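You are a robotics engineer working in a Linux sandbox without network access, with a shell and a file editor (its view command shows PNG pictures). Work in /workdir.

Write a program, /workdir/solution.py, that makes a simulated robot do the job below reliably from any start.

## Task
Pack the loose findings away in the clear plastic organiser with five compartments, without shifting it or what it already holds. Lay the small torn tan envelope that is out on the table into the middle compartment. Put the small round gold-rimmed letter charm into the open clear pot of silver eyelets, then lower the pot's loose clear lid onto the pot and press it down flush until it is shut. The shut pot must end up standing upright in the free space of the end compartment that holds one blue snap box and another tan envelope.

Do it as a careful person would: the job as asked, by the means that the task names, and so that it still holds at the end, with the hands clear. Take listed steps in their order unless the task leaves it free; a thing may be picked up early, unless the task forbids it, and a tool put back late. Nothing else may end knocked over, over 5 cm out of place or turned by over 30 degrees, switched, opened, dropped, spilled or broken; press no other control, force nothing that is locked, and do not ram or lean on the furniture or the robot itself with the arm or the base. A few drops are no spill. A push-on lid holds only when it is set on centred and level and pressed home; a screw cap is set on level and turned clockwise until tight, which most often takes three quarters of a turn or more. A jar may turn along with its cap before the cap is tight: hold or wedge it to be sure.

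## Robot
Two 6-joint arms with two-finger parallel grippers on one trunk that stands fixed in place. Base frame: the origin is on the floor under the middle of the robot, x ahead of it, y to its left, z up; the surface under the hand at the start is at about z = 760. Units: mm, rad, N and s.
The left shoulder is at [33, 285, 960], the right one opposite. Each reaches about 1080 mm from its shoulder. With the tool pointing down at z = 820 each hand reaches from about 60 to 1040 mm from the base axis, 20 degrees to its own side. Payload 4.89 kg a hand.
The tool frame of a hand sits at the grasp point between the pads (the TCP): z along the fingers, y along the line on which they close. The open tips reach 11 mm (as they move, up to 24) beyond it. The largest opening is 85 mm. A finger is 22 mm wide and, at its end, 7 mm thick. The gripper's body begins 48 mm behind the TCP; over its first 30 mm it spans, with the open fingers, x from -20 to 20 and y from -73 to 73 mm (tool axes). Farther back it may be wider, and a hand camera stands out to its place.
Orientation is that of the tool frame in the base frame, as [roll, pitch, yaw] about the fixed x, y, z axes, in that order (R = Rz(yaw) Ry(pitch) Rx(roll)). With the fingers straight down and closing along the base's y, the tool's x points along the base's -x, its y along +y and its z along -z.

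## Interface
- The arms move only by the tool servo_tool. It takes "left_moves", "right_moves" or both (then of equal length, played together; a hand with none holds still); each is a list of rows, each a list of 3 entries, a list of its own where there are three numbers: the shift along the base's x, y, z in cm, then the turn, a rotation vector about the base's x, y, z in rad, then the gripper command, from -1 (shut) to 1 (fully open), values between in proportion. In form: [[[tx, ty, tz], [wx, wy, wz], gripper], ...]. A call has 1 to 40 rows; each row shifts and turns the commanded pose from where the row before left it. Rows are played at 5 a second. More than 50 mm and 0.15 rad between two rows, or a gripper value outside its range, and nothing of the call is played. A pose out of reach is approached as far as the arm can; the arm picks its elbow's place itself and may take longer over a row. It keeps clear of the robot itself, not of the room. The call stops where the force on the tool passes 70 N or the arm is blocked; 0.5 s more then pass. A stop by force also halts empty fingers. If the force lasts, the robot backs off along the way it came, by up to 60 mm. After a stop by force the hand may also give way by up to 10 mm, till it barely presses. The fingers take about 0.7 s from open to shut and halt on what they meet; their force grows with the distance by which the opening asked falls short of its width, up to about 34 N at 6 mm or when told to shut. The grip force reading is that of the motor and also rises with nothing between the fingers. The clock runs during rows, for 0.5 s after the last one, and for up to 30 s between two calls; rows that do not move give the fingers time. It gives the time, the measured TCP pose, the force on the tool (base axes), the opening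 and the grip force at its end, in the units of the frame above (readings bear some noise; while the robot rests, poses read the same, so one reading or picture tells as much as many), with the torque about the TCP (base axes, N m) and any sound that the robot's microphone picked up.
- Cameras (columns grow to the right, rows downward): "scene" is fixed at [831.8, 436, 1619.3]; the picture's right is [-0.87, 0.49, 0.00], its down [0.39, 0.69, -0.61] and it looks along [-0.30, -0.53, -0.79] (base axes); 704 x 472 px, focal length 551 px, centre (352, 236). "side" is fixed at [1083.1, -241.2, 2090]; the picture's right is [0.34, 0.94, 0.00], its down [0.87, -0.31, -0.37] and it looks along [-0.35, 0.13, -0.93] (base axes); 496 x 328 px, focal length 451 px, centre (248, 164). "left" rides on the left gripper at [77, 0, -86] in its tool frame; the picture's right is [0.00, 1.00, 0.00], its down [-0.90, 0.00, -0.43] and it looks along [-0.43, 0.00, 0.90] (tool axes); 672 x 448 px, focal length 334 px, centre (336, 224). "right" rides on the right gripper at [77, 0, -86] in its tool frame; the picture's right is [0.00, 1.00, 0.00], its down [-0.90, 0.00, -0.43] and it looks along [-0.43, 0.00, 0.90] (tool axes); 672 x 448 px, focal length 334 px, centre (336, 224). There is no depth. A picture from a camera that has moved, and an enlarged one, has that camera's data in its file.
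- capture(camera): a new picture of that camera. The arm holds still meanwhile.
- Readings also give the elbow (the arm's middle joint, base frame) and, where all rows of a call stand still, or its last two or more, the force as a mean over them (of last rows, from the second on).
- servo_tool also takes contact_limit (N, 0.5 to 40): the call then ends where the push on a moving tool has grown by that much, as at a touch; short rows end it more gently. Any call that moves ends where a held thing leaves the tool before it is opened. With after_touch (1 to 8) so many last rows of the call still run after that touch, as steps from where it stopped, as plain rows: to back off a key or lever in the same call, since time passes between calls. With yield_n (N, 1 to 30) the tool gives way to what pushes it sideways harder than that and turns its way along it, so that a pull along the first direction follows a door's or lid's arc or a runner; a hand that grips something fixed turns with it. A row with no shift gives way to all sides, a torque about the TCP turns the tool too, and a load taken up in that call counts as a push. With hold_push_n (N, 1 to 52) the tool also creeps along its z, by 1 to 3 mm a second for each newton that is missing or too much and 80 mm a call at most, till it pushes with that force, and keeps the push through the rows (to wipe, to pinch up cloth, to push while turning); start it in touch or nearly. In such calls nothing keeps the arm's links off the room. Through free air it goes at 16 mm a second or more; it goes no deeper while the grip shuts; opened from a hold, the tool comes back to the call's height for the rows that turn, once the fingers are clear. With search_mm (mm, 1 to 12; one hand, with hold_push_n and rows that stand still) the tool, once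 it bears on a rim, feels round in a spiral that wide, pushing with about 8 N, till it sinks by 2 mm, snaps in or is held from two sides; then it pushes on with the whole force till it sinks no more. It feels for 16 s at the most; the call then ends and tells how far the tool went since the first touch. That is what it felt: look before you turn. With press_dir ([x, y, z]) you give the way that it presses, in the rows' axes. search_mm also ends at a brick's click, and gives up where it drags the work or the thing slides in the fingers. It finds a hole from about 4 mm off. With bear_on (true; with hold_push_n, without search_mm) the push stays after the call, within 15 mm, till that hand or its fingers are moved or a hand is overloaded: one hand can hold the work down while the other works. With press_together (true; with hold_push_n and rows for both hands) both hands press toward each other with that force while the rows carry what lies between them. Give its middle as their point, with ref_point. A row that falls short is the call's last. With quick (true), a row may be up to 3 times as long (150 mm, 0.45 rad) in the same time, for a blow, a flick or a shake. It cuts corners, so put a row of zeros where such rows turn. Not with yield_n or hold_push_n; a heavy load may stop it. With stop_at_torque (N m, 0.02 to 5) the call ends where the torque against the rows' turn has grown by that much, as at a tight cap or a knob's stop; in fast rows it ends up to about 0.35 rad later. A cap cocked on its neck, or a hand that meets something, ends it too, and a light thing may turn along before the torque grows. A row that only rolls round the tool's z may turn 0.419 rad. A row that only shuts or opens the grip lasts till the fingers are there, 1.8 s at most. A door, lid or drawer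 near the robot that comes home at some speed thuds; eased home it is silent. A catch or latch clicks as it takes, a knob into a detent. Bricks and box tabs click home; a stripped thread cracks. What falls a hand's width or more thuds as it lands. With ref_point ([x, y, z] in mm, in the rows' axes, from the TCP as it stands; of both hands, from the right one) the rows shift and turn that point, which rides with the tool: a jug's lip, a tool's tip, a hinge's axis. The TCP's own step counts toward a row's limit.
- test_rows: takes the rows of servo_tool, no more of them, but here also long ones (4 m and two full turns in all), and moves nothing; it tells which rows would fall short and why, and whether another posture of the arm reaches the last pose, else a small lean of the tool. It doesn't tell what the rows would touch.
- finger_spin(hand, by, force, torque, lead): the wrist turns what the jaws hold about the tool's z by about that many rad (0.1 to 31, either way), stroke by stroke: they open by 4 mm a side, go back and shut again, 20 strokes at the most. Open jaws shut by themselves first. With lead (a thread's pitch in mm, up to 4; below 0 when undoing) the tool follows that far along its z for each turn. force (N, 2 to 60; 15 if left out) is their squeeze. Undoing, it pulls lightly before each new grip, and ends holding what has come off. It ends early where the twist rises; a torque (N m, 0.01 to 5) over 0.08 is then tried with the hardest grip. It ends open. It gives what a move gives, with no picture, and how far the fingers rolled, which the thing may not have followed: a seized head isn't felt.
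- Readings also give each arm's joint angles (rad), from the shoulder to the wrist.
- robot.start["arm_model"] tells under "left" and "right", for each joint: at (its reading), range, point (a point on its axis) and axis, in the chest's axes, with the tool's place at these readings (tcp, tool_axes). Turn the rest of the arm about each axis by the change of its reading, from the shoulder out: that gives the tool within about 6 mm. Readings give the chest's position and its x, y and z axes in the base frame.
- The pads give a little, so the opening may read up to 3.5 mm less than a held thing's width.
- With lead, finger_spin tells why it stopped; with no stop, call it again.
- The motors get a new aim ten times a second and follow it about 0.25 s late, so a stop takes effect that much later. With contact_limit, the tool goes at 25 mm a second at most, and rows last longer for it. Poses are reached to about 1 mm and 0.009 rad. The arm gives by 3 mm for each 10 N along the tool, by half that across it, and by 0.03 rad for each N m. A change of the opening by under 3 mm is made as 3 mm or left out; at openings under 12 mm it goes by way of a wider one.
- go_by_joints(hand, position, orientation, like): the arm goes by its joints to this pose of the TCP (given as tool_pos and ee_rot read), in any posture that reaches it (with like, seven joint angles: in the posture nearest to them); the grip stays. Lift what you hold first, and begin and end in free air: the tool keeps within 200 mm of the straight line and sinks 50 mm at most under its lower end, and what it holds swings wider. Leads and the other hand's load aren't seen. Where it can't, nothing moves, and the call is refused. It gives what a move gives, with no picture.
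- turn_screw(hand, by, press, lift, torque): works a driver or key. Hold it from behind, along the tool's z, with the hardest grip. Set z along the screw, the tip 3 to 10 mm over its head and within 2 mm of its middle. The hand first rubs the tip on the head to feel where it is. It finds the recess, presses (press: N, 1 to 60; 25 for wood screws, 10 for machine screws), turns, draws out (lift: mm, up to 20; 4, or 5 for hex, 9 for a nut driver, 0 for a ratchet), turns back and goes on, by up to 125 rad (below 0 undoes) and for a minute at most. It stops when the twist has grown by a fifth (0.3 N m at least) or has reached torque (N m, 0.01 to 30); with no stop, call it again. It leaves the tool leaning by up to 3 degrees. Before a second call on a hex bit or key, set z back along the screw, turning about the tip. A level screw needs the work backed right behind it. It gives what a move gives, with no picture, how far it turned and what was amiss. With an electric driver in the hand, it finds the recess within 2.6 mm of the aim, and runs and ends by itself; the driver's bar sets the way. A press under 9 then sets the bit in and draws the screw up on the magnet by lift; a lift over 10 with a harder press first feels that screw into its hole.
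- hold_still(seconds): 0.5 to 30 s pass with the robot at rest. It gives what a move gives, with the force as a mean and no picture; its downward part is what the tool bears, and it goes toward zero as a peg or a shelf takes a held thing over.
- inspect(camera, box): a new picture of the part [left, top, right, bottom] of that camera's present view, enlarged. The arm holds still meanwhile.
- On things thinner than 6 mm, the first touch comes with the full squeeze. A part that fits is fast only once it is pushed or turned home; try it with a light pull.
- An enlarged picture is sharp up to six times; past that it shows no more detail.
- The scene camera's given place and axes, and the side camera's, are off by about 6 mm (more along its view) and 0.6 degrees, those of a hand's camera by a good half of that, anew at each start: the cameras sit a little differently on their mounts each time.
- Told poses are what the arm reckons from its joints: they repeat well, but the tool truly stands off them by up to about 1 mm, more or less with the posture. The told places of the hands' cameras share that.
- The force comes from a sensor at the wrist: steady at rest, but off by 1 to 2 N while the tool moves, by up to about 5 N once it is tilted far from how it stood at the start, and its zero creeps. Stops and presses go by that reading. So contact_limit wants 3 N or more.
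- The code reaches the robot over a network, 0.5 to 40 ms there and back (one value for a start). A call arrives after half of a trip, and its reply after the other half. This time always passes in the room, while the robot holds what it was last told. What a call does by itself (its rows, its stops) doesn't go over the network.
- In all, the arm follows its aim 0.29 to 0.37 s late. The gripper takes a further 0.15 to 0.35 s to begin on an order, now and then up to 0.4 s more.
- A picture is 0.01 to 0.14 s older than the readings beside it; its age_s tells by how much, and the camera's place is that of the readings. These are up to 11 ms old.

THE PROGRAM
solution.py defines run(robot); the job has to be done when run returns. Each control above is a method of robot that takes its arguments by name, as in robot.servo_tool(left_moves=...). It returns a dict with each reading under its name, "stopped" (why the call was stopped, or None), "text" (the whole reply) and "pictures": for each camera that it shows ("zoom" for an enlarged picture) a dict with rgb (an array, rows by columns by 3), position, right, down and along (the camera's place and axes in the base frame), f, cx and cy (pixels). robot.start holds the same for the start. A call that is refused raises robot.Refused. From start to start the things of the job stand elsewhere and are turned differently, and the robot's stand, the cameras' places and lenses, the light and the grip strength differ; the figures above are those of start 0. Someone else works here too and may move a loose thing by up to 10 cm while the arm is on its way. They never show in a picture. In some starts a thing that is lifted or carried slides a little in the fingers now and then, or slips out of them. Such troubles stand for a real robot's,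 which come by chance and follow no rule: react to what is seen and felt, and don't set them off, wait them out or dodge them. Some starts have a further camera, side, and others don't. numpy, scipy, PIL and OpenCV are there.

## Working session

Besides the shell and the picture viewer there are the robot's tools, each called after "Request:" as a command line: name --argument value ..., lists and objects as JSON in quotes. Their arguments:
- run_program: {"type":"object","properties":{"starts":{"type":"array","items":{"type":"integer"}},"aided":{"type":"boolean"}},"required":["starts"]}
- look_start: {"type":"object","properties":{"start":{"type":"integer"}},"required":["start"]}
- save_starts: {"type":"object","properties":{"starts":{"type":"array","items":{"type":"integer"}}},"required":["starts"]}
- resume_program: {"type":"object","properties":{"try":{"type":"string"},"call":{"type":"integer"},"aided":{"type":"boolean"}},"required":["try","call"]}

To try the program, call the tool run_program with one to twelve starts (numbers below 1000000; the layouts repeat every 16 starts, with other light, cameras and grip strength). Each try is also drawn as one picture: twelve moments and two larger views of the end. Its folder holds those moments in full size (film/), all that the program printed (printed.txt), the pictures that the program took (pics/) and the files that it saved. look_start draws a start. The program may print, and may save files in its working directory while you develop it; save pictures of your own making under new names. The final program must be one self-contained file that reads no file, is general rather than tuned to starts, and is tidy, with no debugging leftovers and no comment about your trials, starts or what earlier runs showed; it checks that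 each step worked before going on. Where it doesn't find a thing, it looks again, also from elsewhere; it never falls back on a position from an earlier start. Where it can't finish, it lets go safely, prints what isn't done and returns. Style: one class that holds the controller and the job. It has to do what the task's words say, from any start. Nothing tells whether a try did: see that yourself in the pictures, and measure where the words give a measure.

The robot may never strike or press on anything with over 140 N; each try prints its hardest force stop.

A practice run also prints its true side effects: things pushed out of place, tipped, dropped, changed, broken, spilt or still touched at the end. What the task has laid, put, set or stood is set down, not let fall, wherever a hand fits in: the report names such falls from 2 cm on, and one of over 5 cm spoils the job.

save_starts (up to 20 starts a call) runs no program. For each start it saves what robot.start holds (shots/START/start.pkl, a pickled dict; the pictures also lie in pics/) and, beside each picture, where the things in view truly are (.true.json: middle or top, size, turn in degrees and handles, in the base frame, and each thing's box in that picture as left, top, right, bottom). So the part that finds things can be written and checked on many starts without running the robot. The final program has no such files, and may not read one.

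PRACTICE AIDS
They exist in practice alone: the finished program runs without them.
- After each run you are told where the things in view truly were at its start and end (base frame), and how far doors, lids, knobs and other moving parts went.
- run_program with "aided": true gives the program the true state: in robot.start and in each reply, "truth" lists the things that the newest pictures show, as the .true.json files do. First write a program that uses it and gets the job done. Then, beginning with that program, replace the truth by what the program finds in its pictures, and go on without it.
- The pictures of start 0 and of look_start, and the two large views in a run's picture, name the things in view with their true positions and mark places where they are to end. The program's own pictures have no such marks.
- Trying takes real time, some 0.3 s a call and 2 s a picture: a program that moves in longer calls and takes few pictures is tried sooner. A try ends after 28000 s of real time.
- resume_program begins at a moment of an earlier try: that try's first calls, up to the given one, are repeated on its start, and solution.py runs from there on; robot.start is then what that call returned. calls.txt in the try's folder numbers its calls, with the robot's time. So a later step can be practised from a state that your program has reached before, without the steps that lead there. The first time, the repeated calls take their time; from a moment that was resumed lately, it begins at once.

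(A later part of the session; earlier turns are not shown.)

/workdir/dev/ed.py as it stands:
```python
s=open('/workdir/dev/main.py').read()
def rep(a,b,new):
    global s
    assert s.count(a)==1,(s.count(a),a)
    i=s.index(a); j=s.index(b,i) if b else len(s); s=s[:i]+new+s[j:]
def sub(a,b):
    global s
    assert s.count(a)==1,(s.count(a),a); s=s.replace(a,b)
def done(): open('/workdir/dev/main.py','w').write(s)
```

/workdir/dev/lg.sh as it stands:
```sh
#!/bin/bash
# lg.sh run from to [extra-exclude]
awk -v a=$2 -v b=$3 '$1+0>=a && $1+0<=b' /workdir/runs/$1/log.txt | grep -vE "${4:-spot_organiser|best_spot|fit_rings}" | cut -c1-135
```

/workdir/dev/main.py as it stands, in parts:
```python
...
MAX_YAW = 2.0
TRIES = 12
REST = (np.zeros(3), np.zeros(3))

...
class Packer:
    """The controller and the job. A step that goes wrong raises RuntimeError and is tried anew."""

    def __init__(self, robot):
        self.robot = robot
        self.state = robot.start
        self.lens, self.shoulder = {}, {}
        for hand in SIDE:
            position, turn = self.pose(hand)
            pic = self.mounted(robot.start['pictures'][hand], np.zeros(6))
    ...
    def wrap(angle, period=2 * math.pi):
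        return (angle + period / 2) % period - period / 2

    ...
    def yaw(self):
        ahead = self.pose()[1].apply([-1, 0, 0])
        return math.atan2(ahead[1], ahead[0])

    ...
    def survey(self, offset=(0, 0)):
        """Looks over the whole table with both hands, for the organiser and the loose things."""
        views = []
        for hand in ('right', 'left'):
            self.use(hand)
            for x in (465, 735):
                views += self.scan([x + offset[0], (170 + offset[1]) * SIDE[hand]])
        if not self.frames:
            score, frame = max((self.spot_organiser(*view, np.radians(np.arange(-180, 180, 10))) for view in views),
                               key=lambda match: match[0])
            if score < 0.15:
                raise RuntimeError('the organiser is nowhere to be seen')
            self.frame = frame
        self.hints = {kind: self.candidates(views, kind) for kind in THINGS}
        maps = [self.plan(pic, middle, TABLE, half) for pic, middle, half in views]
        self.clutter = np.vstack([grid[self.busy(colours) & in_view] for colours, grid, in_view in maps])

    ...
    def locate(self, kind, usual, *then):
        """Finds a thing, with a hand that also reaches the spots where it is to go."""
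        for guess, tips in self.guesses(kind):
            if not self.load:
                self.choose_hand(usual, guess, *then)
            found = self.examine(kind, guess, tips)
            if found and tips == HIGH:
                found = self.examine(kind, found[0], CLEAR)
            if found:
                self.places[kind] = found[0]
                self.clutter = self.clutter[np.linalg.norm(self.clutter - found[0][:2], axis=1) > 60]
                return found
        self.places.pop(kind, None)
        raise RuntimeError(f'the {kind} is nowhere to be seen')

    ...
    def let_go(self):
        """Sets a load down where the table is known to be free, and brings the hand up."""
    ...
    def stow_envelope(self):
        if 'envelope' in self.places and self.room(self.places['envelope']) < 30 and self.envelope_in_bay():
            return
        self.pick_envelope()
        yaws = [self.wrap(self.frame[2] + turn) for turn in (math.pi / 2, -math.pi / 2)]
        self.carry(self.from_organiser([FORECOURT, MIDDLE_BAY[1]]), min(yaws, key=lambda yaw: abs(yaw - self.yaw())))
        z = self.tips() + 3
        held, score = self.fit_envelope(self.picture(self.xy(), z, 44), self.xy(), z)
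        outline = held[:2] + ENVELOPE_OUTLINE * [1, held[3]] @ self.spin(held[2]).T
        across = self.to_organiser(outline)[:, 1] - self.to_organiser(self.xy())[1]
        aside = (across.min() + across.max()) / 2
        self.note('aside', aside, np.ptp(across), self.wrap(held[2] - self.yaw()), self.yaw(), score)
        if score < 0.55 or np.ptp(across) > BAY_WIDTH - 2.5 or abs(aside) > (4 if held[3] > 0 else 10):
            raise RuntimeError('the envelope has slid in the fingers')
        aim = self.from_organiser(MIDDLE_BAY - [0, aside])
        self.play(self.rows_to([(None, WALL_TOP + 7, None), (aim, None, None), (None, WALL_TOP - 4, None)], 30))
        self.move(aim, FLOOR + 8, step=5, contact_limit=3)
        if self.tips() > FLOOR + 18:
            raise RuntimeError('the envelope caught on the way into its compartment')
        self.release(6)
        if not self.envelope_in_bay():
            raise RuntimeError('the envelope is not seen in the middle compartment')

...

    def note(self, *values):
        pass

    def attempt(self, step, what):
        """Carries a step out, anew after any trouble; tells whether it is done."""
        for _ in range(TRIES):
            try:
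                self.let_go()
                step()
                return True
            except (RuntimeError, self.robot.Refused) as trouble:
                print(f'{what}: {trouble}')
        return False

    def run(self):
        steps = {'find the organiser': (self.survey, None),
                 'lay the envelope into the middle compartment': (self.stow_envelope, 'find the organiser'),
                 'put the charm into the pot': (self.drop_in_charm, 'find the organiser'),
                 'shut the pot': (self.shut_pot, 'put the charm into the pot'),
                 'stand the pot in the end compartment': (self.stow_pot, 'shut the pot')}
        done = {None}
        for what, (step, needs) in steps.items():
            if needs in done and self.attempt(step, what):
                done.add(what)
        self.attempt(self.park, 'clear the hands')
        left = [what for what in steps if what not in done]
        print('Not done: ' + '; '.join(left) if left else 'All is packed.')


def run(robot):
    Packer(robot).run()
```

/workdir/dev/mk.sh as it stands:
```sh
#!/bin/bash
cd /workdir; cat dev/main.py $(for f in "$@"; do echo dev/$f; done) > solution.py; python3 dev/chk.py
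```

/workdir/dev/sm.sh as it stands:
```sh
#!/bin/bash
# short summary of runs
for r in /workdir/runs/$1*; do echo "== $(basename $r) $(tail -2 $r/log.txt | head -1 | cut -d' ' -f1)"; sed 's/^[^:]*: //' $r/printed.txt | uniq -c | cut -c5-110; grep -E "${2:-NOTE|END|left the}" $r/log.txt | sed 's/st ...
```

Request:
run_program --starts '[11,18,21,13]' --aided true

```text
start 11: the program ran to its end; ended at 125 s after 67 calls; force stops 0; side effects: envelope torn is still touched; picture: runs/035_start11/film.png
truly, at the start (base frame, mm): torn envelope middle [460.0, 310.0, 765.0], turned 64.0 degrees; organiser third bay top [798.0, 149.0, 762.0], turned -90.0 degrees; letter charm middle [687.0, 39.0, 761.0], turned 151.0 degrees; eyelet pot middle [478.0, 116.0, 773.0], turned 30.0 degrees; organiser fifth bay top [798.0, 41.0, 762.0], turned -90.0 degrees; eyelet pot lid middle [603.0, 70.0, 762.0], turned -90.0 degrees; setting mat middle [780.0, -185.0, 761.0], turned -89.0 degrees; pewter flower snap box middle [805.0, 38.0, 773.0], turned -90.0 degrees; gold star snap box middle [757.0, 95.0, 773.0], turned -91.0 degrees; brass button middle [736.0, 275.0, 774.0], turned -70.0 degrees; navy button middle [737.0, 261.0, 774.0], turned -70.0 degrees; gem jar lid middle [729.0, 203.0, 782.0], turned -90.0 degrees; green button middle [749.0, 282.0, 774.0], turned -70.0 degrees; moonstone envelope middle [849.0, 39.0, 777.0], turned -90.0 degrees; maroon button middle [760.0, 281.0, 774.0], turned -70.0 degrees; purple gem jar middle [742.0, 203.0, 782.0], turned -90.0 degrees
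truly, at the end (base frame, mm): torn envelope middle [638.0, 151.0, 775.0], turned 91.0 degrees; organiser third bay top [798.0, 149.0, 762.0], turned -90.0 degrees; letter charm middle [687.0, 39.0, 761.0], turned 151.0 degrees; eyelet pot middle [478.0, 116.0, 773.0], turned 30.0 degrees; organiser fifth bay top [798.0, 41.0, 762.0], turned -90.0 degrees; eyelet pot lid middle [603.0, 70.0, 762.0], turned -90.0 degrees; gem jar lid middle [729.0, 203.0, 782.0], turned -90.0 degrees; ribbon slide middle [757.0, 148.0, 763.0], turned -90.0 degrees; purple gem jar middle [742.0, 203.0, 782.0], turned -90.0 degrees; gold star snap box middle [757.0, 95.0, 773.0], turned -91.0 degrees; topaz gem jar middle [762.0, 203.0, 782.0], turned -90.0 degrees; navy button middle [737.0, 261.0, 774.0], turned -70.0 degrees; amber gem jar middle [782.0, 203.0, 782.0], turned -90.0 degrees; brass button middle [736.0, 275.0, 774.0], turned -70.0 degrees; brad box middle [750.0, 262.0, 767.0], turned -90.0 degrees; bead organiser middle [801.0, 150.0, 787.0], turned -90.0 degrees
truly, parts that move: teal setter grip slides from 0 (shut) to 40 (open) mm: -0 at the start, -0 to -0 on the way, -0 at the end; yellow setter grip slides from 0 (shut) to 40 (open) mm: -0 at the start, -0 to -0 on the way, -0 at the end; organiser lid turns from 0 (shut) to 144 (open) degrees: 144.1 at the start, 144.1 to 144.1 on the way, 144.1 at the end; red setter grip slides from 0 (shut) to 40 (open) mm: -0 at the start, -0 to -0 on the way, -0 at the end
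rounds 6

start 18: the program ran to its end; ended at 125 s after 67 calls; force stops 0; side effects: envelope torn is still touched; picture: runs/035_start18/film.png
truly, at the start (base frame, mm): torn envelope middle [482.0, 39.0, 765.0], turned 165.0 degrees; organiser third bay top [748.0, 49.0, 762.0], turned -90.0 degrees; letter charm middle [437.0, -176.0, 761.0], turned 97.0 degrees; eyelet pot middle [415.0, -224.0, 773.0], turned 90.0 degrees; organiser fifth bay top [748.0, -59.0, 762.0], turned -90.0 degrees; gem jar lid middle [679.0, 103.0, 782.0], turned -90.0 degrees; brass button middle [686.0, 175.0, 774.0], turned -70.0 degrees; navy button middle [687.0, 161.0, 774.0], turned -70.0 degrees; green button middle [699.0, 182.0, 774.0], turned -70.0 degrees; purple gem jar middle [692.0, 103.0, 782.0], turned -90.0 degrees; maroon button middle [710.0, 181.0, 774.0], turned -70.0 degrees; cream button middle [711.0, 162.0, 774.0], turned -70.0 degrees; brad box middle [699.0, 162.0, 767.0], turned -90.0 degrees; topaz gem jar middle [712.0, 103.0, 782.0], turned -90.0 degrees; black button middle [721.0, 181.0, 773.0], turned -70.0 degrees; amber gem jar middle [732.0, 103.0, 782.0], turned -90.0 degrees
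truly, at the end (base frame, mm): torn envelope middle [587.0, 50.0, 775.0], turned 90.0 degrees; organiser third bay top [748.0, 49.0, 762.0], turned -90.0 degrees; letter charm middle [437.0, -176.0, 761.0], turned 97.0 degrees; eyelet pot middle [415.0, -224.0, 773.0], turned 90.0 degrees; organiser fifth bay top [748.0, -59.0, 762.0], turned -90.0 degrees; eyelet pot lid middle [553.0, -30.0, 762.0], turned -90.0 degrees; gem jar lid middle [679.0, 103.0, 782.0], turned -90.0 degrees; ribbon slide middle [707.0, 48.0, 763.0], turned -90.0 degrees; purple gem jar middle [692.0, 103.0, 782.0], turned -90.0 degrees; gold star snap box middle [707.0, -5.0, 773.0], turned -91.0 degrees; topaz gem jar middle [712.0, 103.0, 782.0], turned -90.0 degrees; navy button middle [687.0, 161.0, 774.0], turned -70.0 degrees; amber gem jar middle [732.0, 103.0, 782.0], turned -90.0 degrees; bead organiser middle [751.0, 50.0, 787.0], turned -90.0 degrees; brad box middle [699.0, 162.0, 767.0], turned -90.0 degrees; brass button middle [686.0, 175.0, 774.0], turned -70.0 degrees
truly, parts that move: press lever turns from -48 (shut) to 1 (open) degrees: -48 at the start, -48 to -48 on the way, -48 at the end; yellow setter grip slides from 0 (shut) to 40 (open) mm: -0 at the start, -0 to -0 on the way, -0 at the end; organiser lid turns from 0 (shut) to 144 (open) degrees: 144.1 at the start, 144.1 to 144.1 on the way, 144.1 at the end; red setter grip slides from 0 (shut) to 40 (open) mm: -0 at the start, -0 to -0 on the way, -0 at the end; teal setter grip slides from 0 (shut) to 40 (open) mm: -0 at the start, -0 to -0 on the way, -0 at the end
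rounds 6

start 21: the program ran to its end; ended at 147 s after 83 calls; force stops 0; side effects: envelope torn was dropped, not set down; torn envelope was let fall 5 cm into its place; picture: runs/035_start21/film.png
truly, at the start (base frame, mm): torn envelope middle [508.0, -14.0, 765.0], turned -141.0 degrees; organiser third bay top [798.0, 49.0, 762.0], turned -90.0 degrees; letter charm middle [483.0, -156.0, 761.0], turned 131.0 degrees; eyelet pot middle [656.0, -310.0, 773.0], turned 14.0 degrees; organiser fifth bay top [798.0, -59.0, 762.0], turned -90.0 degrees; gem jar lid middle [729.0, 103.0, 782.0], turned -90.0 degrees; brass button middle [736.0, 175.0, 774.0], turned -70.0 degrees; navy button middle [737.0, 161.0, 774.0], turned -70.0 degrees; purple gem jar middle [742.0, 103.0, 782.0], turned -90.0 degrees; maroon button middle [760.0, 181.0, 774.0], turned -70.0 degrees; brad box middle [749.0, 162.0, 767.0], turned -90.0 degrees; cream button middle [761.0, 162.0, 774.0], turned -70.0 degrees; topaz gem jar middle [762.0, 103.0, 782.0], turned -90.0 degrees; black button middle [771.0, 181.0, 773.0], turned -70.0 degrees; amber gem jar middle [782.0, 103.0, 782.0], turned -90.0 degrees; eyelet pot lid middle [603.0, -30.0, 762.0], turned -90.0 degrees
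truly, at the end (base frame, mm): torn envelope middle [677.0, 48.0, 762.0], turned -81.0 degrees; organiser third bay top [798.0, 49.0, 762.0], turned -90.0 degrees; letter charm middle [483.0, -156.0, 761.0], turned 131.0 degrees; eyelet pot middle [656.0, -310.0, 773.0], turned 14.0 degrees; organiser fifth bay top [798.0, -59.0, 762.0], turned -90.0 degrees; gem jar lid middle [729.0, 103.0, 782.0], turned -90.0 degrees; ribbon slide middle [757.0, 48.0, 763.0], turned -90.0 degrees; purple gem jar middle [742.0, 103.0, 782.0], turned -90.0 degrees; gold star snap box middle [757.0, -5.0, 773.0], turned -91.0 degrees; topaz gem jar middle [762.0, 103.0, 782.0], turned -90.0 degrees; amber gem jar middle [782.0, 103.0, 782.0], turned -90.0 degrees; bead organiser middle [801.0, 50.0, 787.0], turned -90.0 degrees; eyelet pot lid middle [603.0, -30.0, 762.0], turned -90.0 degrees; navy button middle [737.0, 161.0, 774.0], turned -70.0 degrees; brad box middle [749.0, 162.0, 767.0], turned -90.0 degrees; mauve gem jar middle [802.0, 103.0, 782.0], turned -90.0 degrees
truly, parts that move: yellow setter grip slides from 0 (shut) to 40 (open) mm: -0 at the start, -0 to -0 on the way, -0 at the end; organiser lid turns from 0 (shut) to 144 (open) degrees: 144.1 at the start, 144.1 to 144.1 on the way, 144.1 at the end; red setter grip slides from 0 (shut) to 40 (open) mm: -0 at the start, -0 to -0 on the way, -0 at the end; teal setter grip slides from 0 (shut) to 40 (open) mm: -0 at the start, -0 to -0 on the way, -0 at the end
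0 the envelope slipped out of the fingers [542.   2.] 797
1 the envelope slipped out of the fingers [662.  49.] 819
1 the fingers missed the envelope [685.  53.] 767
rounds 1

start 13: the program ran to its end; ended at 129 s after 67 calls; force stops 0; side effects: envelope torn is still touched; picture: runs/035_start13/film.png
truly, at the start (base frame, mm): torn envelope middle [476.0, -11.0, 765.0], turned 38.0 degrees; organiser third bay top [798.0, 99.0, 762.0], turned -90.0 degrees; letter charm middle [613.0, -314.0, 761.0], turned -83.0 degrees; eyelet pot middle [490.0, -186.0, 773.0], turned 70.0 degrees; organiser fifth bay top [798.0, -9.0, 762.0], turned -90.0 degrees; gem jar lid middle [729.0, 153.0, 782.0], turned -90.0 degrees; purple gem jar middle [742.0, 153.0, 782.0], turned -90.0 degrees; green button middle [749.0, 232.0, 774.0], turned -70.0 degrees; maroon button middle [760.0, 231.0, 774.0], turned -70.0 degrees; cream button middle [761.0, 212.0, 774.0], turned -70.0 degrees; topaz gem jar middle [762.0, 153.0, 782.0], turned -90.0 degrees; brad box middle [750.0, 212.0, 767.0], turned -90.0 degrees; black button middle [771.0, 231.0, 773.0], turned -70.0 degrees; amber gem jar middle [782.0, 153.0, 782.0], turned -90.0 degrees; eyelet pot lid middle [603.0, 20.0, 762.0], turned -90.0 degrees; eyelet dish middle [800.0, -430.0, 772.0], turned -90.0 degrees
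truly, at the end (base frame, mm): torn envelope middle [637.0, 101.0, 775.0], turned 91.0 degrees; organiser third bay top [798.0, 99.0, 762.0], turned -90.0 degrees; letter charm middle [613.0, -314.0, 761.0], turned -83.0 degrees; eyelet pot middle [490.0, -186.0, 773.0], turned 70.0 degrees; organiser fifth bay top [798.0, -9.0, 762.0], turned -90.0 degrees; eyelet pot lid middle [603.0, 20.0, 762.0], turned -90.0 degrees; gem jar lid middle [729.0, 153.0, 782.0], turned -90.0 degrees; ribbon slide middle [757.0, 98.0, 763.0], turned -90.0 degrees; purple gem jar middle [742.0, 153.0, 782.0], turned -90.0 degrees; gold star snap box middle [757.0, 45.0, 773.0], turned -91.0 degrees; topaz gem jar middle [762.0, 153.0, 782.0], turned -90.0 degrees; amber gem jar middle [782.0, 153.0, 782.0], turned -90.0 degrees; brad box middle [750.0, 212.0, 767.0], turned -90.0 degrees; bead organiser middle [801.0, 100.0, 787.0], turned -90.0 degrees; mauve gem jar middle [802.0, 153.0, 782.0], turned -90.0 degrees; maroon button middle [760.0, 231.0, 774.0], turned -70.0 degrees
truly, parts that move: yellow setter grip slides from 0 (shut) to 40 (open) mm: -0 at the start, -0 to -0 on the way, -0 at the end; teal setter grip slides from 0 (shut) to 40 (open) mm: -0 at the start, -0 to -0 on the way, -0 at the end; red setter grip slides from 0 (shut) to 40 (open) mm: -0 at the start, -0 to -0 on the way, -0 at the end; organiser lid turns from 0 (shut) to 144 (open) degrees: 144.1 at the start, 144.1 to 144.1 on the way, 144.1 at the end
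rounds 6
```

```bash
cd /workdir && for r in runs/035*; do echo == $r; grep -E "NOTE|left the|jaws 42" $r/log.txt | sed 's/stopped in row/row/; s/: the held.*//' | cut -c1-110; done
```

```text
== runs/035_start11
86s jaws 42.00 -> None [460.30 308.90] 763.31 w 45.90 7.70 F 2.60 
91s NOTE aside 0.32 TRUE [2.00 1.51 1.99] 1
97s NOTE round 1 TRUE [2.49 1.91 2.09] 1
103s NOTE round 2 TRUE [1.99 2.11 2.19] 1
108s NOTE round 3 TRUE [1.59 1.91 1.79] 1
114s NOTE round 4 TRUE [1.89 1.81 1.89] 1
120s NOTE round 5 TRUE [2.49 1.61 1.89] 1
125s NOTE round 6 TRUE [2.00 1.31 2.29] 1
== runs/035_start13
89s jaws 42.00 -> None [473.30 -11.20] 763.65 w 45.50 11.80 F 2.80 
94s NOTE aside 0.62 TRUE [3.20 1.01 0.61] 2
100s NOTE round 1 TRUE [3.20 1.00 0.71] 2
106s NOTE round 2 TRUE [3.00 1.60 1.51] 2
112s NOTE round 3 TRUE [3.20 1.60 1.21] 2
117s NOTE round 4 TRUE [3.30 0.70 1.01] 3
123s NOTE round 5 TRUE [2.70 1.30 0.71] 2
129s NOTE round 6 TRUE [2.70 0.81 1.61] 2
== runs/035_start18
86s jaws 42.00 -> None [483.20 37.30] 762.69 w 46.40 14.20 F 2.50 
90s NOTE aside 1.10 TRUE [-2.01 -2.80 1.71] 1
97s NOTE round 1 TRUE [-2.01 -2.29 1.91] 1
102s NOTE round 2 TRUE [-2.11 -2.09 2.11] 1
108s NOTE round 3 TRUE [-2.11 -2.79 1.86] 1
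114s NOTE round 4 TRUE [-2.31 -2.09 2.06] 1
119s NOTE round 5 TRUE [-2.21 -2.09 2.66] 1
125s NOTE round 6 TRUE [-1.71 -2.09 2.46] 1
== runs/035_start21
86s jaws 42.00 -> None [510.60 -13.60] 763.28 w 45.70 13.20 F 4.30 
89s TEXT [542.00 2.40] 797.40 row 5 (left hand)
109s jaws 42.00 -> None [525.20 -15.30] 763.28 w 45.70 13.50 F 3.20 
113s NOTE aside -1.05 TRUE [-2.30 -1.10 1.82] 1
120s NOTE round 1 TRUE [-1.40 -2.10 2.02] 1
124s TEXT [662.30 49.10] 818.75 row 7 (left hand)
```

```bash
cd /workdir && python3 - <<'E'
import sys; sys.path.insert(0,'dev')
from ed import *
sub("raise RuntimeError(f'the {kind} is nowhere to be seen')","raise LookupError(f'the {kind} is nowhere to be seen')")
sub("raise RuntimeError('the organiser is nowhere to be seen')","raise LookupError('the organiser is nowhere to be seen')")
sub("TRIES = 12\n","TRIES = 12                    # of a step\nSEARCHES = 3                  # of the whole table, for a thing that is not found\n")
rep("    def attempt(self","    def run(self)",'''    def attempt(self, step, what):
        """Carries a step out, anew after any trouble; tells whether it is done."""
        searches = 0
        for _ in range(TRIES):
            try:
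                self.let_go()
                step()
                return True
            except (RuntimeError, LookupError, self.robot.Refused) as trouble:
                print(f'{what}: {trouble}')
                searches += isinstance(trouble, LookupError)
                if searches == SEARCHES:
                    break
        return False

''')
sub("""        self.note('aside', aside, np.ptp(across), self.wrap(held[2] - self.yaw()), self.yaw(), score)\n""","")
sub("""    def note(self, *values):
        pass

""","")
sub('''A step that goes wrong raises RuntimeError and is tried anew."""''','''A step that goes wrong raises an error and is tried anew."""''')
done()
E
dev/mk.sh dbg.py; dev/lg.sh 034_start10 235 310
```

```text
236s jaws 72 -> None [640.70 -312.80] 849.00 w 71.50 0.20 F -0.10 
244s jaws 44.00 -> None [593.40 -313.10] 782.41 w 47.70 20.20 F 0.30 
245s pick lid [593.01 -313.30 0.035] 0.03 -> None
245s check_pot RAISED RuntimeError('the lid lay askew on the pot')
246s carry lid [600.70 -244.50] 797.51
252s jaws 54.70 -> None [601.60 -244.40] 762.01 w 54.70 0.00 F -0.90 
253s release -> None
255s locate pot right -> ([588.43 -313.10 nan] .)
255s check_pot -> ([588.43 -313.10 nan] .)
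261s locate lid right [588.43 -313.10 nan] -> ([600.07 -244.76 0.000] .)
261s best_yaw lid [600.07 -244.76 0.000] -> 0.00
262s jaws 58 -> None [650.90 -244.60] 845.83 w 57.60 0.00 F 0.10 
269s shift 10 -> True [599.90 -244.40] 760.40 w 57.90 0.00 F 0.70 
270s shift -> False [599.70 -244.20] 762.03 w 57.60 0.00 F 0.00 
272s jaws 44.00 -> None [599.60 -244.20] 760.46 w 48.00 20.00 F 0.40 
273s pick lid [600.07 -244.76 0.000] 0.00 -> None
273s best_yaw pot [588.43 -313.10 nan] -> -0.00
275s carry lid [599.90 -244.10] 770.36
277s carry lid [588.50 -313.20] 797.66
278s carry lid [637.40 -313.30] 797.76
278s locate pot right -> ([588.03 -313.43 nan] .)
280s carry lid [587.50 -313.50] 798.36
280s bring_over_pot -0.00 -> [588.03 -313.43]
280s held_lid -> ([587.68 -313.50 803.76 -0.007 -0.007] .) rel [0.18 -0.003 5.40]
284s shift 5 -> False [580.80 -314.00] 786.66 w 48.00 19.40 F 0.50 
288s shift 5 -> True [592.10 -314.00] 784.96 w 48.00 19.30 F 1.60 
290s jaws 55.00 -> None [592.10 -314.00] 786.21 w 54.70 0.10 F 0.40 
291s release -> None
292s locate pot right -> ([592.26 -314.04 0.000] .)
292s check_pot -> ([592.26 -314.04 0.000] .)
298s jaws 0 -> None [641.60 -314.00] 840.96 w 0.00 34.00 F -0.70 
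302s shift 10 -> True [592.40 -314.00] 789.66 w 0.00 32.00 F -0.10 
305s TEXT [592.60 -313.70] 787.86 heard: snap
306s press_lid [592.26 -314.04 0.000] -> None
```

Request:
run_program --starts '[0,1,6,13,14,15]' --aided true

```text
start 0: the program ran to its end; ended at 296 s after 181 calls; force stops 0; side effects: none; picture: runs/036_start0/film.png
truly, at the start (base frame, mm): torn envelope middle [640.0, 207.0, 765.0], turned -179.0 degrees; organiser third bay top [848.0, 49.0, 762.0], turned -90.0 degrees; letter charm middle [665.0, -416.0, 761.0], turned 137.0 degrees; eyelet pot middle [651.0, -109.0, 773.0], turned 40.0 degrees; organiser fifth bay top [848.0, -59.0, 762.0], turned -90.0 degrees; setting mat middle [830.0, -285.0, 761.0], turned -89.0 degrees; gem jar lid middle [779.0, 103.0, 782.0], turned -90.0 degrees; brass button middle [786.0, 175.0, 774.0], turned -70.0 degrees; navy button middle [787.0, 161.0, 774.0], turned -70.0 degrees; eyelet pot lid middle [653.0, -30.0, 762.0], turned -90.0 degrees; purple gem jar middle [792.0, 103.0, 782.0], turned -90.0 degrees
truly, at the end (base frame, mm): torn envelope middle [836.0, 48.0, 769.0], turned -88.0 degrees; organiser third bay top [848.0, 49.0, 762.0], turned -90.0 degrees; letter charm middle [794.0, -59.0, 776.0], turned 149.0 degrees; eyelet pot middle [796.0, -58.0, 775.0], turned 41.0 degrees; organiser fifth bay top [848.0, -59.0, 762.0], turned -90.0 degrees
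truly, parts that move: yellow setter grip slides from 0 (shut) to 40 (open) mm: -0 at the start, -0 to -0 on the way, -0 at the end; teal setter grip slides from 0 (shut) to 40 (open) mm: -0 at the start, -0 to -0 on the way, -0 at the end; bead scale tare button slides from 0 (shut) to 2 (open) mm: -0 at the start, -0 to -0 on the way, -0 at the end; organiser lid turns from 0 (shut) to 144 (open) degrees: 144.1 at the start, 144.1 to 144.1 on the way, 144.1 at the end
lay the envelope into the middle compartment: stopped in row 3 (left hand): the held thing left the tool; the commanded pose is now the measured one
All is packed.

start 1: the program ran to its end; ended at 306 s after 188 calls; force stops 0; side effects: none; picture: runs/036_start1/film.png
truly, at the start (base frame, mm): torn envelope middle [489.0, 112.0, 765.0], turned -169.0 degrees; organiser third bay top [798.0, 99.0, 762.0], turned -90.0 degrees; letter charm middle [458.0, -351.0, 761.0], turned 69.0 degrees; eyelet pot middle [669.0, -41.0, 773.0], turned -94.0 degrees; organiser fifth bay top [798.0, -9.0, 762.0], turned -90.0 degrees; gem jar lid middle [729.0, 153.0, 782.0], turned -90.0 degrees; eyelet pot lid middle [603.0, 20.0, 762.0], turned -90.0 degrees; purple gem jar middle [742.0, 153.0, 782.0], turned -90.0 degrees; jet button middle [728.0, 233.0, 773.0], turned -70.0 degrees; navy button middle [737.0, 211.0, 774.0], turned -70.0 degrees; brass button middle [736.0, 225.0, 774.0], turned -70.0 degrees; topaz gem jar middle [762.0, 153.0, 782.0], turned -90.0 degrees; green button middle [749.0, 232.0, 774.0], turned -70.0 degrees; cream button middle [761.0, 212.0, 774.0], turned -70.0 degrees; brad box middle [749.0, 212.0, 767.0], turned -90.0 degrees; maroon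 button middle [760.0, 232.0, 774.0], turned -70.0 degrees
truly, at the end (base frame, mm): torn envelope middle [786.0, 99.0, 769.0], turned -90.0 degrees; organiser third bay top [798.0, 99.0, 762.0], turned -90.0 degrees; letter charm middle [744.0, -6.0, 776.0], turned 82.0 degrees; eyelet pot middle [746.0, -8.0, 775.0], turned -94.0 degrees; organiser fifth bay top [798.0, -9.0, 762.0], turned -90.0 degrees
truly, parts that move: yellow setter grip slides from 0 (shut) to 40 (open) mm: -0 at the start, -0 to -0 on the way, -0 at the end; teal setter grip slides from 0 (shut) to 40 (open) mm: -0 at the start, -0 to -0 on the way, -0 at the end; red setter grip slides from 0 (shut) to 40 (open) mm: -0 at the start, -0 to -0 on the way, -0 at the end; organiser lid turns from 0 (shut) to 144 (open) degrees: 144.1 at the start, 144.1 to 144.1 on the way, 144.1 at the end; bead scale tare button slides from 0 (shut) to 2 (open) mm: -0 at the start, -0 to -0 on the way, -0 at the end
lay the envelope into the middle compartment: the envelope slipped out of the fingers
All is packed.

start 6: the program ran to its end; ended at 298 s after 175 calls; force stops 0; side effects: none; picture: runs/036_start6/film.png
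truly, at the start (base frame, mm): torn envelope middle [511.0, -13.0, 765.0], turned 55.0 degrees; organiser third bay top [798.0, 49.0, 762.0], turned -90.0 degrees; letter charm middle [540.0, -158.0, 761.0], turned -100.0 degrees; eyelet pot middle [508.0, -216.0, 773.0], turned 123.0 degrees; organiser fifth bay top [798.0, -59.0, 762.0], turned -90.0 degrees; gem jar lid middle [729.0, 103.0, 782.0], turned -90.0 degrees; eyelet pot lid middle [603.0, -30.0, 762.0], turned -90.0 degrees; purple gem jar middle [742.0, 103.0, 782.0], turned -90.0 degrees; brass button middle [736.0, 175.0, 774.0], turned -70.0 degrees; topaz gem jar middle [762.0, 103.0, 782.0], turned -90.0 degrees; cream button middle [761.0, 162.0, 774.0], turned -70.0 degrees; brad box middle [749.0, 162.0, 767.0], turned -90.0 degrees; maroon button middle [760.0, 181.0, 774.0], turned -70.0 degrees; amber gem jar middle [782.0, 103.0, 782.0], turned -90.0 degrees; ribbon slide middle [757.0, 48.0, 763.0], turned -90.0 degrees; black button middle [771.0, 181.0, 773.0], turned -70.0 degrees
truly, at the end (base frame, mm): torn envelope middle [782.0, 51.0, 770.0], turned 92.0 degrees; organiser third bay top [798.0, 49.0, 762.0], turned -90.0 degrees; letter charm middle [745.0, -62.0, 776.0], turned -108.0 degrees; eyelet pot middle [745.0, -60.0, 775.0], turned 108.0 degrees; organiser fifth bay top [798.0, -59.0, 762.0], turned -90.0 degrees
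truly, parts that move: yellow setter grip slides from 0 (shut) to 40 (open) mm: -0 at the start, -0 to -0 on the way, -0 at the end; organiser lid turns from 0 (shut) to 144 (open) degrees: 144.1 at the start, 144.1 to 144.3 on the way, 144.3 at the end; red setter grip slides from 0 (shut) to 40 (open) mm: -0 at the start, -0 to -0 on the way, -0 at the end; teal setter grip slides from 0 (shut) to 40 (open) mm: -0 at the start, -0 to -0 on the way, -0 at the end
All is packed.

start 13: the program ran to its end; ended at 384 s after 225 calls; force stops 0; side effects: none; picture: runs/036_start13/film.png
truly, at the start (base frame, mm): torn envelope middle [476.0, -11.0, 765.0], turned 38.0 degrees; organiser third bay top [798.0, 99.0, 762.0], turned -90.0 degrees; letter charm middle [613.0, -314.0, 761.0], turned -83.0 degrees; eyelet pot middle [490.0, -186.0, 773.0], turned 70.0 degrees; organiser fifth bay top [798.0, -9.0, 762.0], turned -90.0 degrees; gem jar lid middle [729.0, 153.0, 782.0], turned -90.0 degrees; purple gem jar middle [742.0, 153.0, 782.0], turned -90.0 degrees; green button middle [749.0, 232.0, 774.0], turned -70.0 degrees; maroon button middle [760.0, 231.0, 774.0], turned -70.0 degrees; cream button middle [761.0, 212.0, 774.0], turned -70.0 degrees; topaz gem jar middle [762.0, 153.0, 782.0], turned -90.0 degrees; brad box middle [750.0, 212.0, 767.0], turned -90.0 degrees; black button middle [771.0, 231.0, 773.0], turned -70.0 degrees; amber gem jar middle [782.0, 153.0, 782.0], turned -90.0 degrees; eyelet pot lid middle [603.0, 20.0, 762.0], turned -90.0 degrees; eyelet dish middle [800.0, -430.0, 772.0], turned -90.0 degrees
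truly, at the end (base frame, mm): torn envelope middle [782.0, 100.0, 769.0], turned 88.0 degrees; organiser third bay top [798.0, 99.0, 762.0], turned -90.0 degrees; letter charm middle [741.0, -12.0, 776.0], turned -88.0 degrees; eyelet pot middle [746.0, -9.0, 775.0], turned 57.0 degrees; organiser fifth bay top [798.0, -9.0, 762.0], turned -90.0 degrees
truly, parts that move: yellow setter grip slides from 0 (shut) to 40 (open) mm: -0 at the start, -0 to -0 on the way, -0 at the end; teal setter grip slides from 0 (shut) to 40 (open) mm: -0 at the start, -0 to -0 on the way, -0 at the end; red setter grip slides from 0 (shut) to 40 (open) mm: -0 at the start, -0 to -0 on the way, -0 at the end; organiser lid turns from 0 (shut) to 144 (open) degrees: 144.1 at the start, 144.1 to 144.1 on the way, 144.1 at the end
lay the envelope into the middle compartment: the envelope slipped out of the fingers
lay the envelope into the middle compartment: the envelope slipped out of the fingers
shut the pot: the lid does not go onto the pot
All is packed.

start 14: the program ran to its end; ended at 321 s after 195 calls; force stops 0; side effects: none; picture: runs/036_start14/film.png
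truly, at the start (base frame, mm): torn envelope middle [715.0, 331.0, 765.0], turned -165.0 degrees; organiser third bay top [798.0, 99.0, 762.0], turned -90.0 degrees; letter charm middle [621.0, -172.0, 761.0], turned -3.0 degrees; eyelet pot middle [485.0, -260.0, 773.0], turned -25.0 degrees; organiser fifth bay top [798.0, -9.0, 762.0], turned -90.0 degrees; brass button middle [736.0, 225.0, 774.0], turned -70.0 degrees; green button middle [749.0, 232.0, 774.0], turned -70.0 degrees; maroon button middle [760.0, 231.0, 774.0], turned -70.0 degrees; navy button middle [737.0, 211.0, 774.0], turned -70.0 degrees; black button middle [771.0, 231.0, 773.0], turned -70.0 degrees; cream button middle [761.0, 212.0, 774.0], turned -70.0 degrees; brad box middle [750.0, 212.0, 767.0], turned -90.0 degrees; gem jar lid middle [729.0, 153.0, 782.0], turned -90.0 degrees; purple gem jar middle [742.0, 153.0, 782.0], turned -90.0 degrees; topaz gem jar middle [762.0, 153.0, 782.0], turned -90.0 degrees; seed bead bag middle [834.0, 212.0, 788.0], turned -90.0 degrees
truly, at the end (base frame, mm): torn envelope middle [786.0, 99.0, 769.0], turned -89.0 degrees; organiser third bay top [798.0, 99.0, 762.0], turned -90.0 degrees; letter charm middle [746.0, -6.0, 776.0], turned 0.0 degrees; eyelet pot middle [745.0, -9.0, 775.0], turned -25.0 degrees; organiser fifth bay top [798.0, -9.0, 762.0], turned -90.0 degrees
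truly, parts that move: yellow setter grip slides from 0 (shut) to 40 (open) mm: -0 at the start, -0 to -0 on the way, -0 at the end; teal setter grip slides from 0 (shut) to 40 (open) mm: -0 at the start, -0 to -0 on the way, -0 at the end; red setter grip slides from 0 (shut) to 40 (open) mm: -0 at the start, -0 to -0 on the way, -0 at the end; organiser lid turns from 0 (shut) to 144 (open) degrees: 144.1 at the start, 144.1 to 144.1 on the way, 144.1 at the end; press lever turns from -48 (shut) to 1 (open) degrees: -48 at the start, -48 to -48 on the way, -48 at the end
put the charm into the pot: the fingers missed the charm
All is packed.

start 15: the program ran to its end; ended at 404 s after 258 calls; force stops 0; side effects: none; picture: runs/036_start15/film.png
truly, at the start (base frame, mm): torn envelope middle [544.0, 99.0, 765.0], turned 133.0 degrees; organiser third bay top [748.0, 99.0, 762.0], turned -90.0 degrees; letter charm middle [498.0, -359.0, 761.0], turned -93.0 degrees; eyelet pot middle [413.0, -111.0, 773.0], turned 25.0 degrees; organiser fifth bay top [748.0, -9.0, 762.0], turned -90.0 degrees; gem jar lid middle [679.0, 153.0, 782.0], turned -90.0 degrees; purple gem jar middle [692.0, 153.0, 782.0], turned -90.0 degrees; topaz gem jar middle [712.0, 153.0, 782.0], turned -90.0 degrees; eyelet pot lid middle [553.0, 20.0, 762.0], turned -90.0 degrees; green button middle [699.0, 232.0, 774.0], turned -70.0 degrees; cream button middle [711.0, 212.0, 774.0], turned -70.0 degrees; brad box middle [700.0, 212.0, 767.0], turned -90.0 degrees; maroon button middle [710.0, 231.0, 774.0], turned -70.0 degrees; amber gem jar middle [732.0, 153.0, 782.0], turned -90.0 degrees; black button middle [721.0, 231.0, 773.0], turned -70.0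 degrees; ribbon slide middle [707.0, 98.0, 763.0], turned -90.0 degrees
truly, at the end (base frame, mm): torn envelope middle [734.0, 102.0, 769.0], turned 92.0 degrees; organiser third bay top [748.0, 99.0, 762.0], turned -90.0 degrees; letter charm middle [690.0, -10.0, 776.0], turned -102.0 degrees; eyelet pot middle [696.0, -8.0, 775.0], turned 23.0 degrees; organiser fifth bay top [748.0, -9.0, 762.0], turned -90.0 degrees
truly, parts that move: yellow setter grip slides from 0 (shut) to 40 (open) mm: -0 at the start, -0 to -0 on the way, -0 at the end; organiser lid turns from 0 (shut) to 144 (open) degrees: 144.1 at the start, 144.1 to 144.2 on the way, 144.2 at the end; red setter grip slides from 0 (shut) to 40 (open) mm: -0 at the start, -0 to -0 on the way, -0 at the end; teal setter grip slides from 0 (shut) to 40 (open) mm: -0 at the start, -0 to -0 on the way, -0 at the end
lay the envelope into the middle compartment: the fingers missed the envelope
lay the envelope into the middle compartment: the fingers missed the envelope
put the charm into the pot: the charm slipped out of the fingers
shut the pot: the lid is not to be made out in the fingers
All is packed.
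```

```bash
cd /workdir && dev/sm.sh 036
```

```text
== 036_start0 282s
  1 stopped in row 3 (left hand): the held thing left the tool; the commanded pose is now the measured one
  1 All is packed.
87s TEXT [641.30 205.50] 765.17 row 3 (left hand)
87s jaws RAISED RuntimeError('row 3 (left hand)
87s pick RAISED RuntimeError('row 3 (left hand)
END envelope [-12, 107, 7] t0; charm [-54, 0, 14] t4; pot [-52, 1, 13] t0; lid [-49, 1, 27] t0
== 036_start1 292s
  1 the envelope slipped out of the fingers
  1 All is packed.
88s TEXT [519.70 110.00] 770.06 row 5 (left hand)
END envelope [-12, 108, 7] t0; charm [-54, 3, 14] t5; pot [-52, 1, 13] t0; lid [-50, 1, 26] t0
== 036_start13 369s
  2 the envelope slipped out of the fingers
  1 the lid does not go onto the pot
  1 All is packed.
90s TEXT [473.70 -11.00] 771.29 row 3 (left hand)
112s TEXT [474.60 -10.50] 790.28 row 1 (left hand)
END envelope [-16, 109, 7] t0; charm [-57, -3, 14] t6; pot [-52, 0, 13] t0; lid [-50, -1, 26] t0
== 036_start14 307s
  1 the fingers missed the charm
  1 All is packed.
END envelope [-12, 108, 7] t0; charm [-52, 3, 14] t11; pot [-53, 0, 13] t0; lid [-50, 0, 26] t0
== 036_start15 389s
  2 the fingers missed the envelope
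  1 the charm slipped out of the fingers
  1 the lid is not to be made out in the fingers
  1 All is packed.
221s TEXT [438.70 -189.90] 770.42 row 7 (right hand)
END envelope [-14, 111, 7] t5; charm [-58, -1, 14] t9; pot [-52, 1, 13] t0; lid [-50, 1, 26] t0
== 036_start6 284s
  1 All is packed.
END envelope [-16, 110, 8] t4; charm [-53, -3, 14] t2; pot [-53, -1, 13] t0; lid [-50, -1, 26] t0
```

```bash
cd /workdir && for r in runs/034* runs/035* runs/036*; do awk -v r=${r#runs/} '/locate envelope/{loc=$(NF-4)" "$(NF-3)" "$(NF-2)} /shift 15|shift 10/{t=$8} /jaws 42|jaws RAISED/{print r, loc, t, $0} /left the|missed the env/{print "    X",$0}' $r/log.txt | grep -v "right hand" | sed 's/jaws 42.00 -> None//; s/stopped in row/row/; s/: the held.*//; s/_start/_/' | cut -c1-125; done; dev/lg.sh 036_start13 225 262; dev/lg.sh 036_start15 262 290 'spot_org|best_spot'
```

```text
034_10 ([600.52 351.50 2.58 763.10 83s  [600.70 351.50] 762.69 w 46.40 16.10 F 2.80 
    X 82s pick RAISED RuntimeError('the fingers missed the envelope')
    X 98s pick RAISED RuntimeError('the fingers missed the envelope')
034_12 ([568.59 227.60 -1.88 763.15 84s  [568.90 228.10] 762.54 w 46.70 10.20 F 2.90 
034_2 ([483.18 38.48 1.29 763.35 83s  [483.60 38.30] 763.98 w 44.40 6.10 F 5.30 
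    X 84s TEXT [483.60 38.30] 770.83 row 2 (left hand)
034_2 ([482.37 39.27 1.29 763.18 102s  [482.40 39.20] 763.31 w 45.90 8.50 F 3.90 
    X 110s TEXT [734.70 47.30] 813.29 row 10 (left hand)
034_5 ([508.73 -13.93 2.23 763.20 86s  [508.70 -13.80] 762.59 w 46.40 10.60 F 0.90 
    X 89s TEXT [525.90 -5.60] 798.00 row 4 (left hand)
034_5 ([509.39 -16.31 2.23 763.20 109s  [508.90 -16.70] 762.69 w 46.40 10.30 F 0.20 
    X 117s TEXT [784.40 49.80] 808.00 row 10 (left hand)
034_7 ([659.43 336.16 -2.06 762.75 82s  [659.70 336.30] 762.10 w 42.50 1.00 F 2.10 
    X 84s pick RAISED RuntimeError('the fingers missed the envelope')
034_7 ([650.88 393.60 -2.16 762.75 103s  [650.50 393.30] 763.31 w 45.90 7.70 F 3.00 
035_11 ([459.70 308.60 -0.49 763.20 86s  [460.30 308.90] 763.31 w 45.90 7.70 F 2.60 
035_13 ([473.54 -11.66 -0.98 763.70 89s  [473.30 -11.20] 763.65 w 45.50 11.80 F 2.80 
035_18 ([483.35 38.06 1.29 762.90 86s  [483.20 37.30] 762.69 w 46.40 14.20 F 2.50 
035_21 ([510.07 -13.75 2.23 763.00 86s  [510.60 -13.60] 763.28 w 45.70 13.20 F 4.30 
    X 89s TEXT [542.00 2.40] 797.40 row 5 (left hand)
035_21 ([525.09 -14.79 2.65 763.10 109s  [525.20 -15.30] 763.28 w 45.70 13.50 F 3.20 
    X 124s TEXT [662.30 49.10] 818.75 row 7 (left hand)
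    X 147s pick RAISED RuntimeError('the fingers missed the envelope')
    X 87s TEXT [641.30 205.50] 765.17 row 3 (left hand)
036_0 ([640.88 205.61 1.57 763.30 87s jaws RAISED RuntimeError('row 3 (left hand)
    X 87s jaws RAISED RuntimeError('row 3 (left hand)
    X 87s pick RAISED RuntimeError('row 3 (left hand)
036_0 ([641.75 205.42 1.61 763.11 103s  [641.60 205.20] 762.89 w 46.40 16.50 F 0.60 
036_1 ([489.38 112.38 1.75 763.15 85s  [490.00 112.50] 762.61 w 45.90 16.30 F 3.00 
    X 88s TEXT [519.70 110.00] 770.06 row 5 (left hand)
036_1 ([496.59 112.21 1.88 763.20 106s  [496.00 111.30] 762.81 w 46.50 18.70 F 2.60 
036_13 ([473.64 -11.47 -0.98 763.70 89s  [474.00 -11.20] 763.21 w 46.50 15.60 F 2.50 
    X 90s TEXT [473.70 -11.00] 771.29 row 3 (left hand)
036_13 ([474.35 -10.82 -0.98 763.46 110s  [474.60 -10.50] 763.21 w 46.50 13.90 F 2.50 
    X 112s TEXT [474.60 -10.50] 790.28 row 1 (left hand)
036_13 ([474.20 -7.24 -1.05 763.70 130s  [474.50 -7.00] 763.11 w 46.50 14.30 F 0.00 
036_14 ([716.41 331.26 1.82 762.68 88s  [716.40 331.20] 762.47 w 46.90 11.20 F 0.90 
036_15 ([544.50 98.58 0.73 762.48 89s  [545.00 98.60] 761.78 w 42.40 0.10 F 1.30 
    X 91s pick RAISED RuntimeError('the fingers missed the envelope')
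    X 114s pick RAISED RuntimeError('the fingers missed the envelope')
036_15 ([628.69 152.79 1.40 762.68 132s  [628.70 153.50] 762.29 w 46.40 12.00 F 1.50 
036_6 ([509.47 -14.00 -0.66 762.90 88s  [509.40 -13.60] 762.49 w 46.40 7.20 F 2.60 
227s jaws 22.90 -> None [489.10 -187.00] 788.20 w 22.80 0.10 F 0.90 
229s release 4 -> None
230s locate pot right -> ([489.15 -186.76 nan] .)
230s charm_in_pot -> True
233s locate pot right -> ([488.90 -186.77 nan] .)
233s check_pot -> ([488.90 -186.77 nan] .)
244s locate lid right [488.90 -186.77 nan] -> ([599.72 19.15 0.035] .)
244s best_yaw lid [599.72 19.15 0.035] -> 0.03
246s jaws 58 -> None [649.20 19.40] 849.84 w 58.10 0.00 F 0.70 
254s shift 15 -> True [599.00 18.40] 760.14 w 58.10 0.10 F 1.10 
255s shift -> False [598.70 18.60] 761.64 w 58.10 0.10 F 0.60 
257s jaws 44.00 -> None [598.70 18.60] 760.04 w 47.90 19.20 F 2.80 
258s pick lid [599.72 19.15 0.035] 0.03 -> None
258s best_yaw pot [488.90 -186.77 nan] -> -0.00
260s carry lid [522.00 -124.60] 770.54
262s carry lid [489.00 -186.60] 798.24
262s bring_over_pot -0.00 -> [488.90 -186.77]
262s held_lid -> ([490.46 -187.30 803.60 -0.005 -0.012] .) rel [1.46 -0.70 5.36]
268s fit_rings [550.56 20.18 765.00] 5 3 -> ([549.81 20.28 766.52 0.000 0.000] 0.95)
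271s fit_rings [550.24 20.19 765.00] 5 3 -> ([549.32 20.45 766.45 0.000 0.000] 0.87)
271s locate lid right [411.95 -110.49 nan] -> ([549.32 20.45 0.035] .)
271s best_yaw lid [549.32 20.45 0.035] -> 0.03
274s jaws 58 -> None [599.20 20.10] 850.13 w 57.60 0.00 F 0.40 
282s shift 15 -> True [549.50 19.90] 759.93 w 57.60 0.00 F 1.20 
283s shift -> False [549.60 20.00] 762.13 w 57.60 0.00 F 0.20 
284s jaws 44.00 -> None [549.60 20.00] 760.26 w 48.00 19.00 F 0.20 
286s pick lid [549.32 20.45 0.035] 0.03 -> None
286s best_yaw pot [411.95 -110.49 nan] -> -0.00
287s carry lid [462.40 -62.20] 770.16
289s carry lid [411.90 -111.00] 797.99
289s fit_rings [411.95 -110.49 787.70] 4 2 -> ([409.28 -110.42 787.70 0.000 0.000] 0.75)
289s bring_over_pot -0.00 -> [411.95 -110.49]
289s fit_rings [411.90 -111.00 802.99] 4 5 -> ([412.62 -110.22 806.36 -0.16 0.066] 0.56)
289s held_lid RAISED RuntimeError('the lid is not to be made out in the fingers')
```

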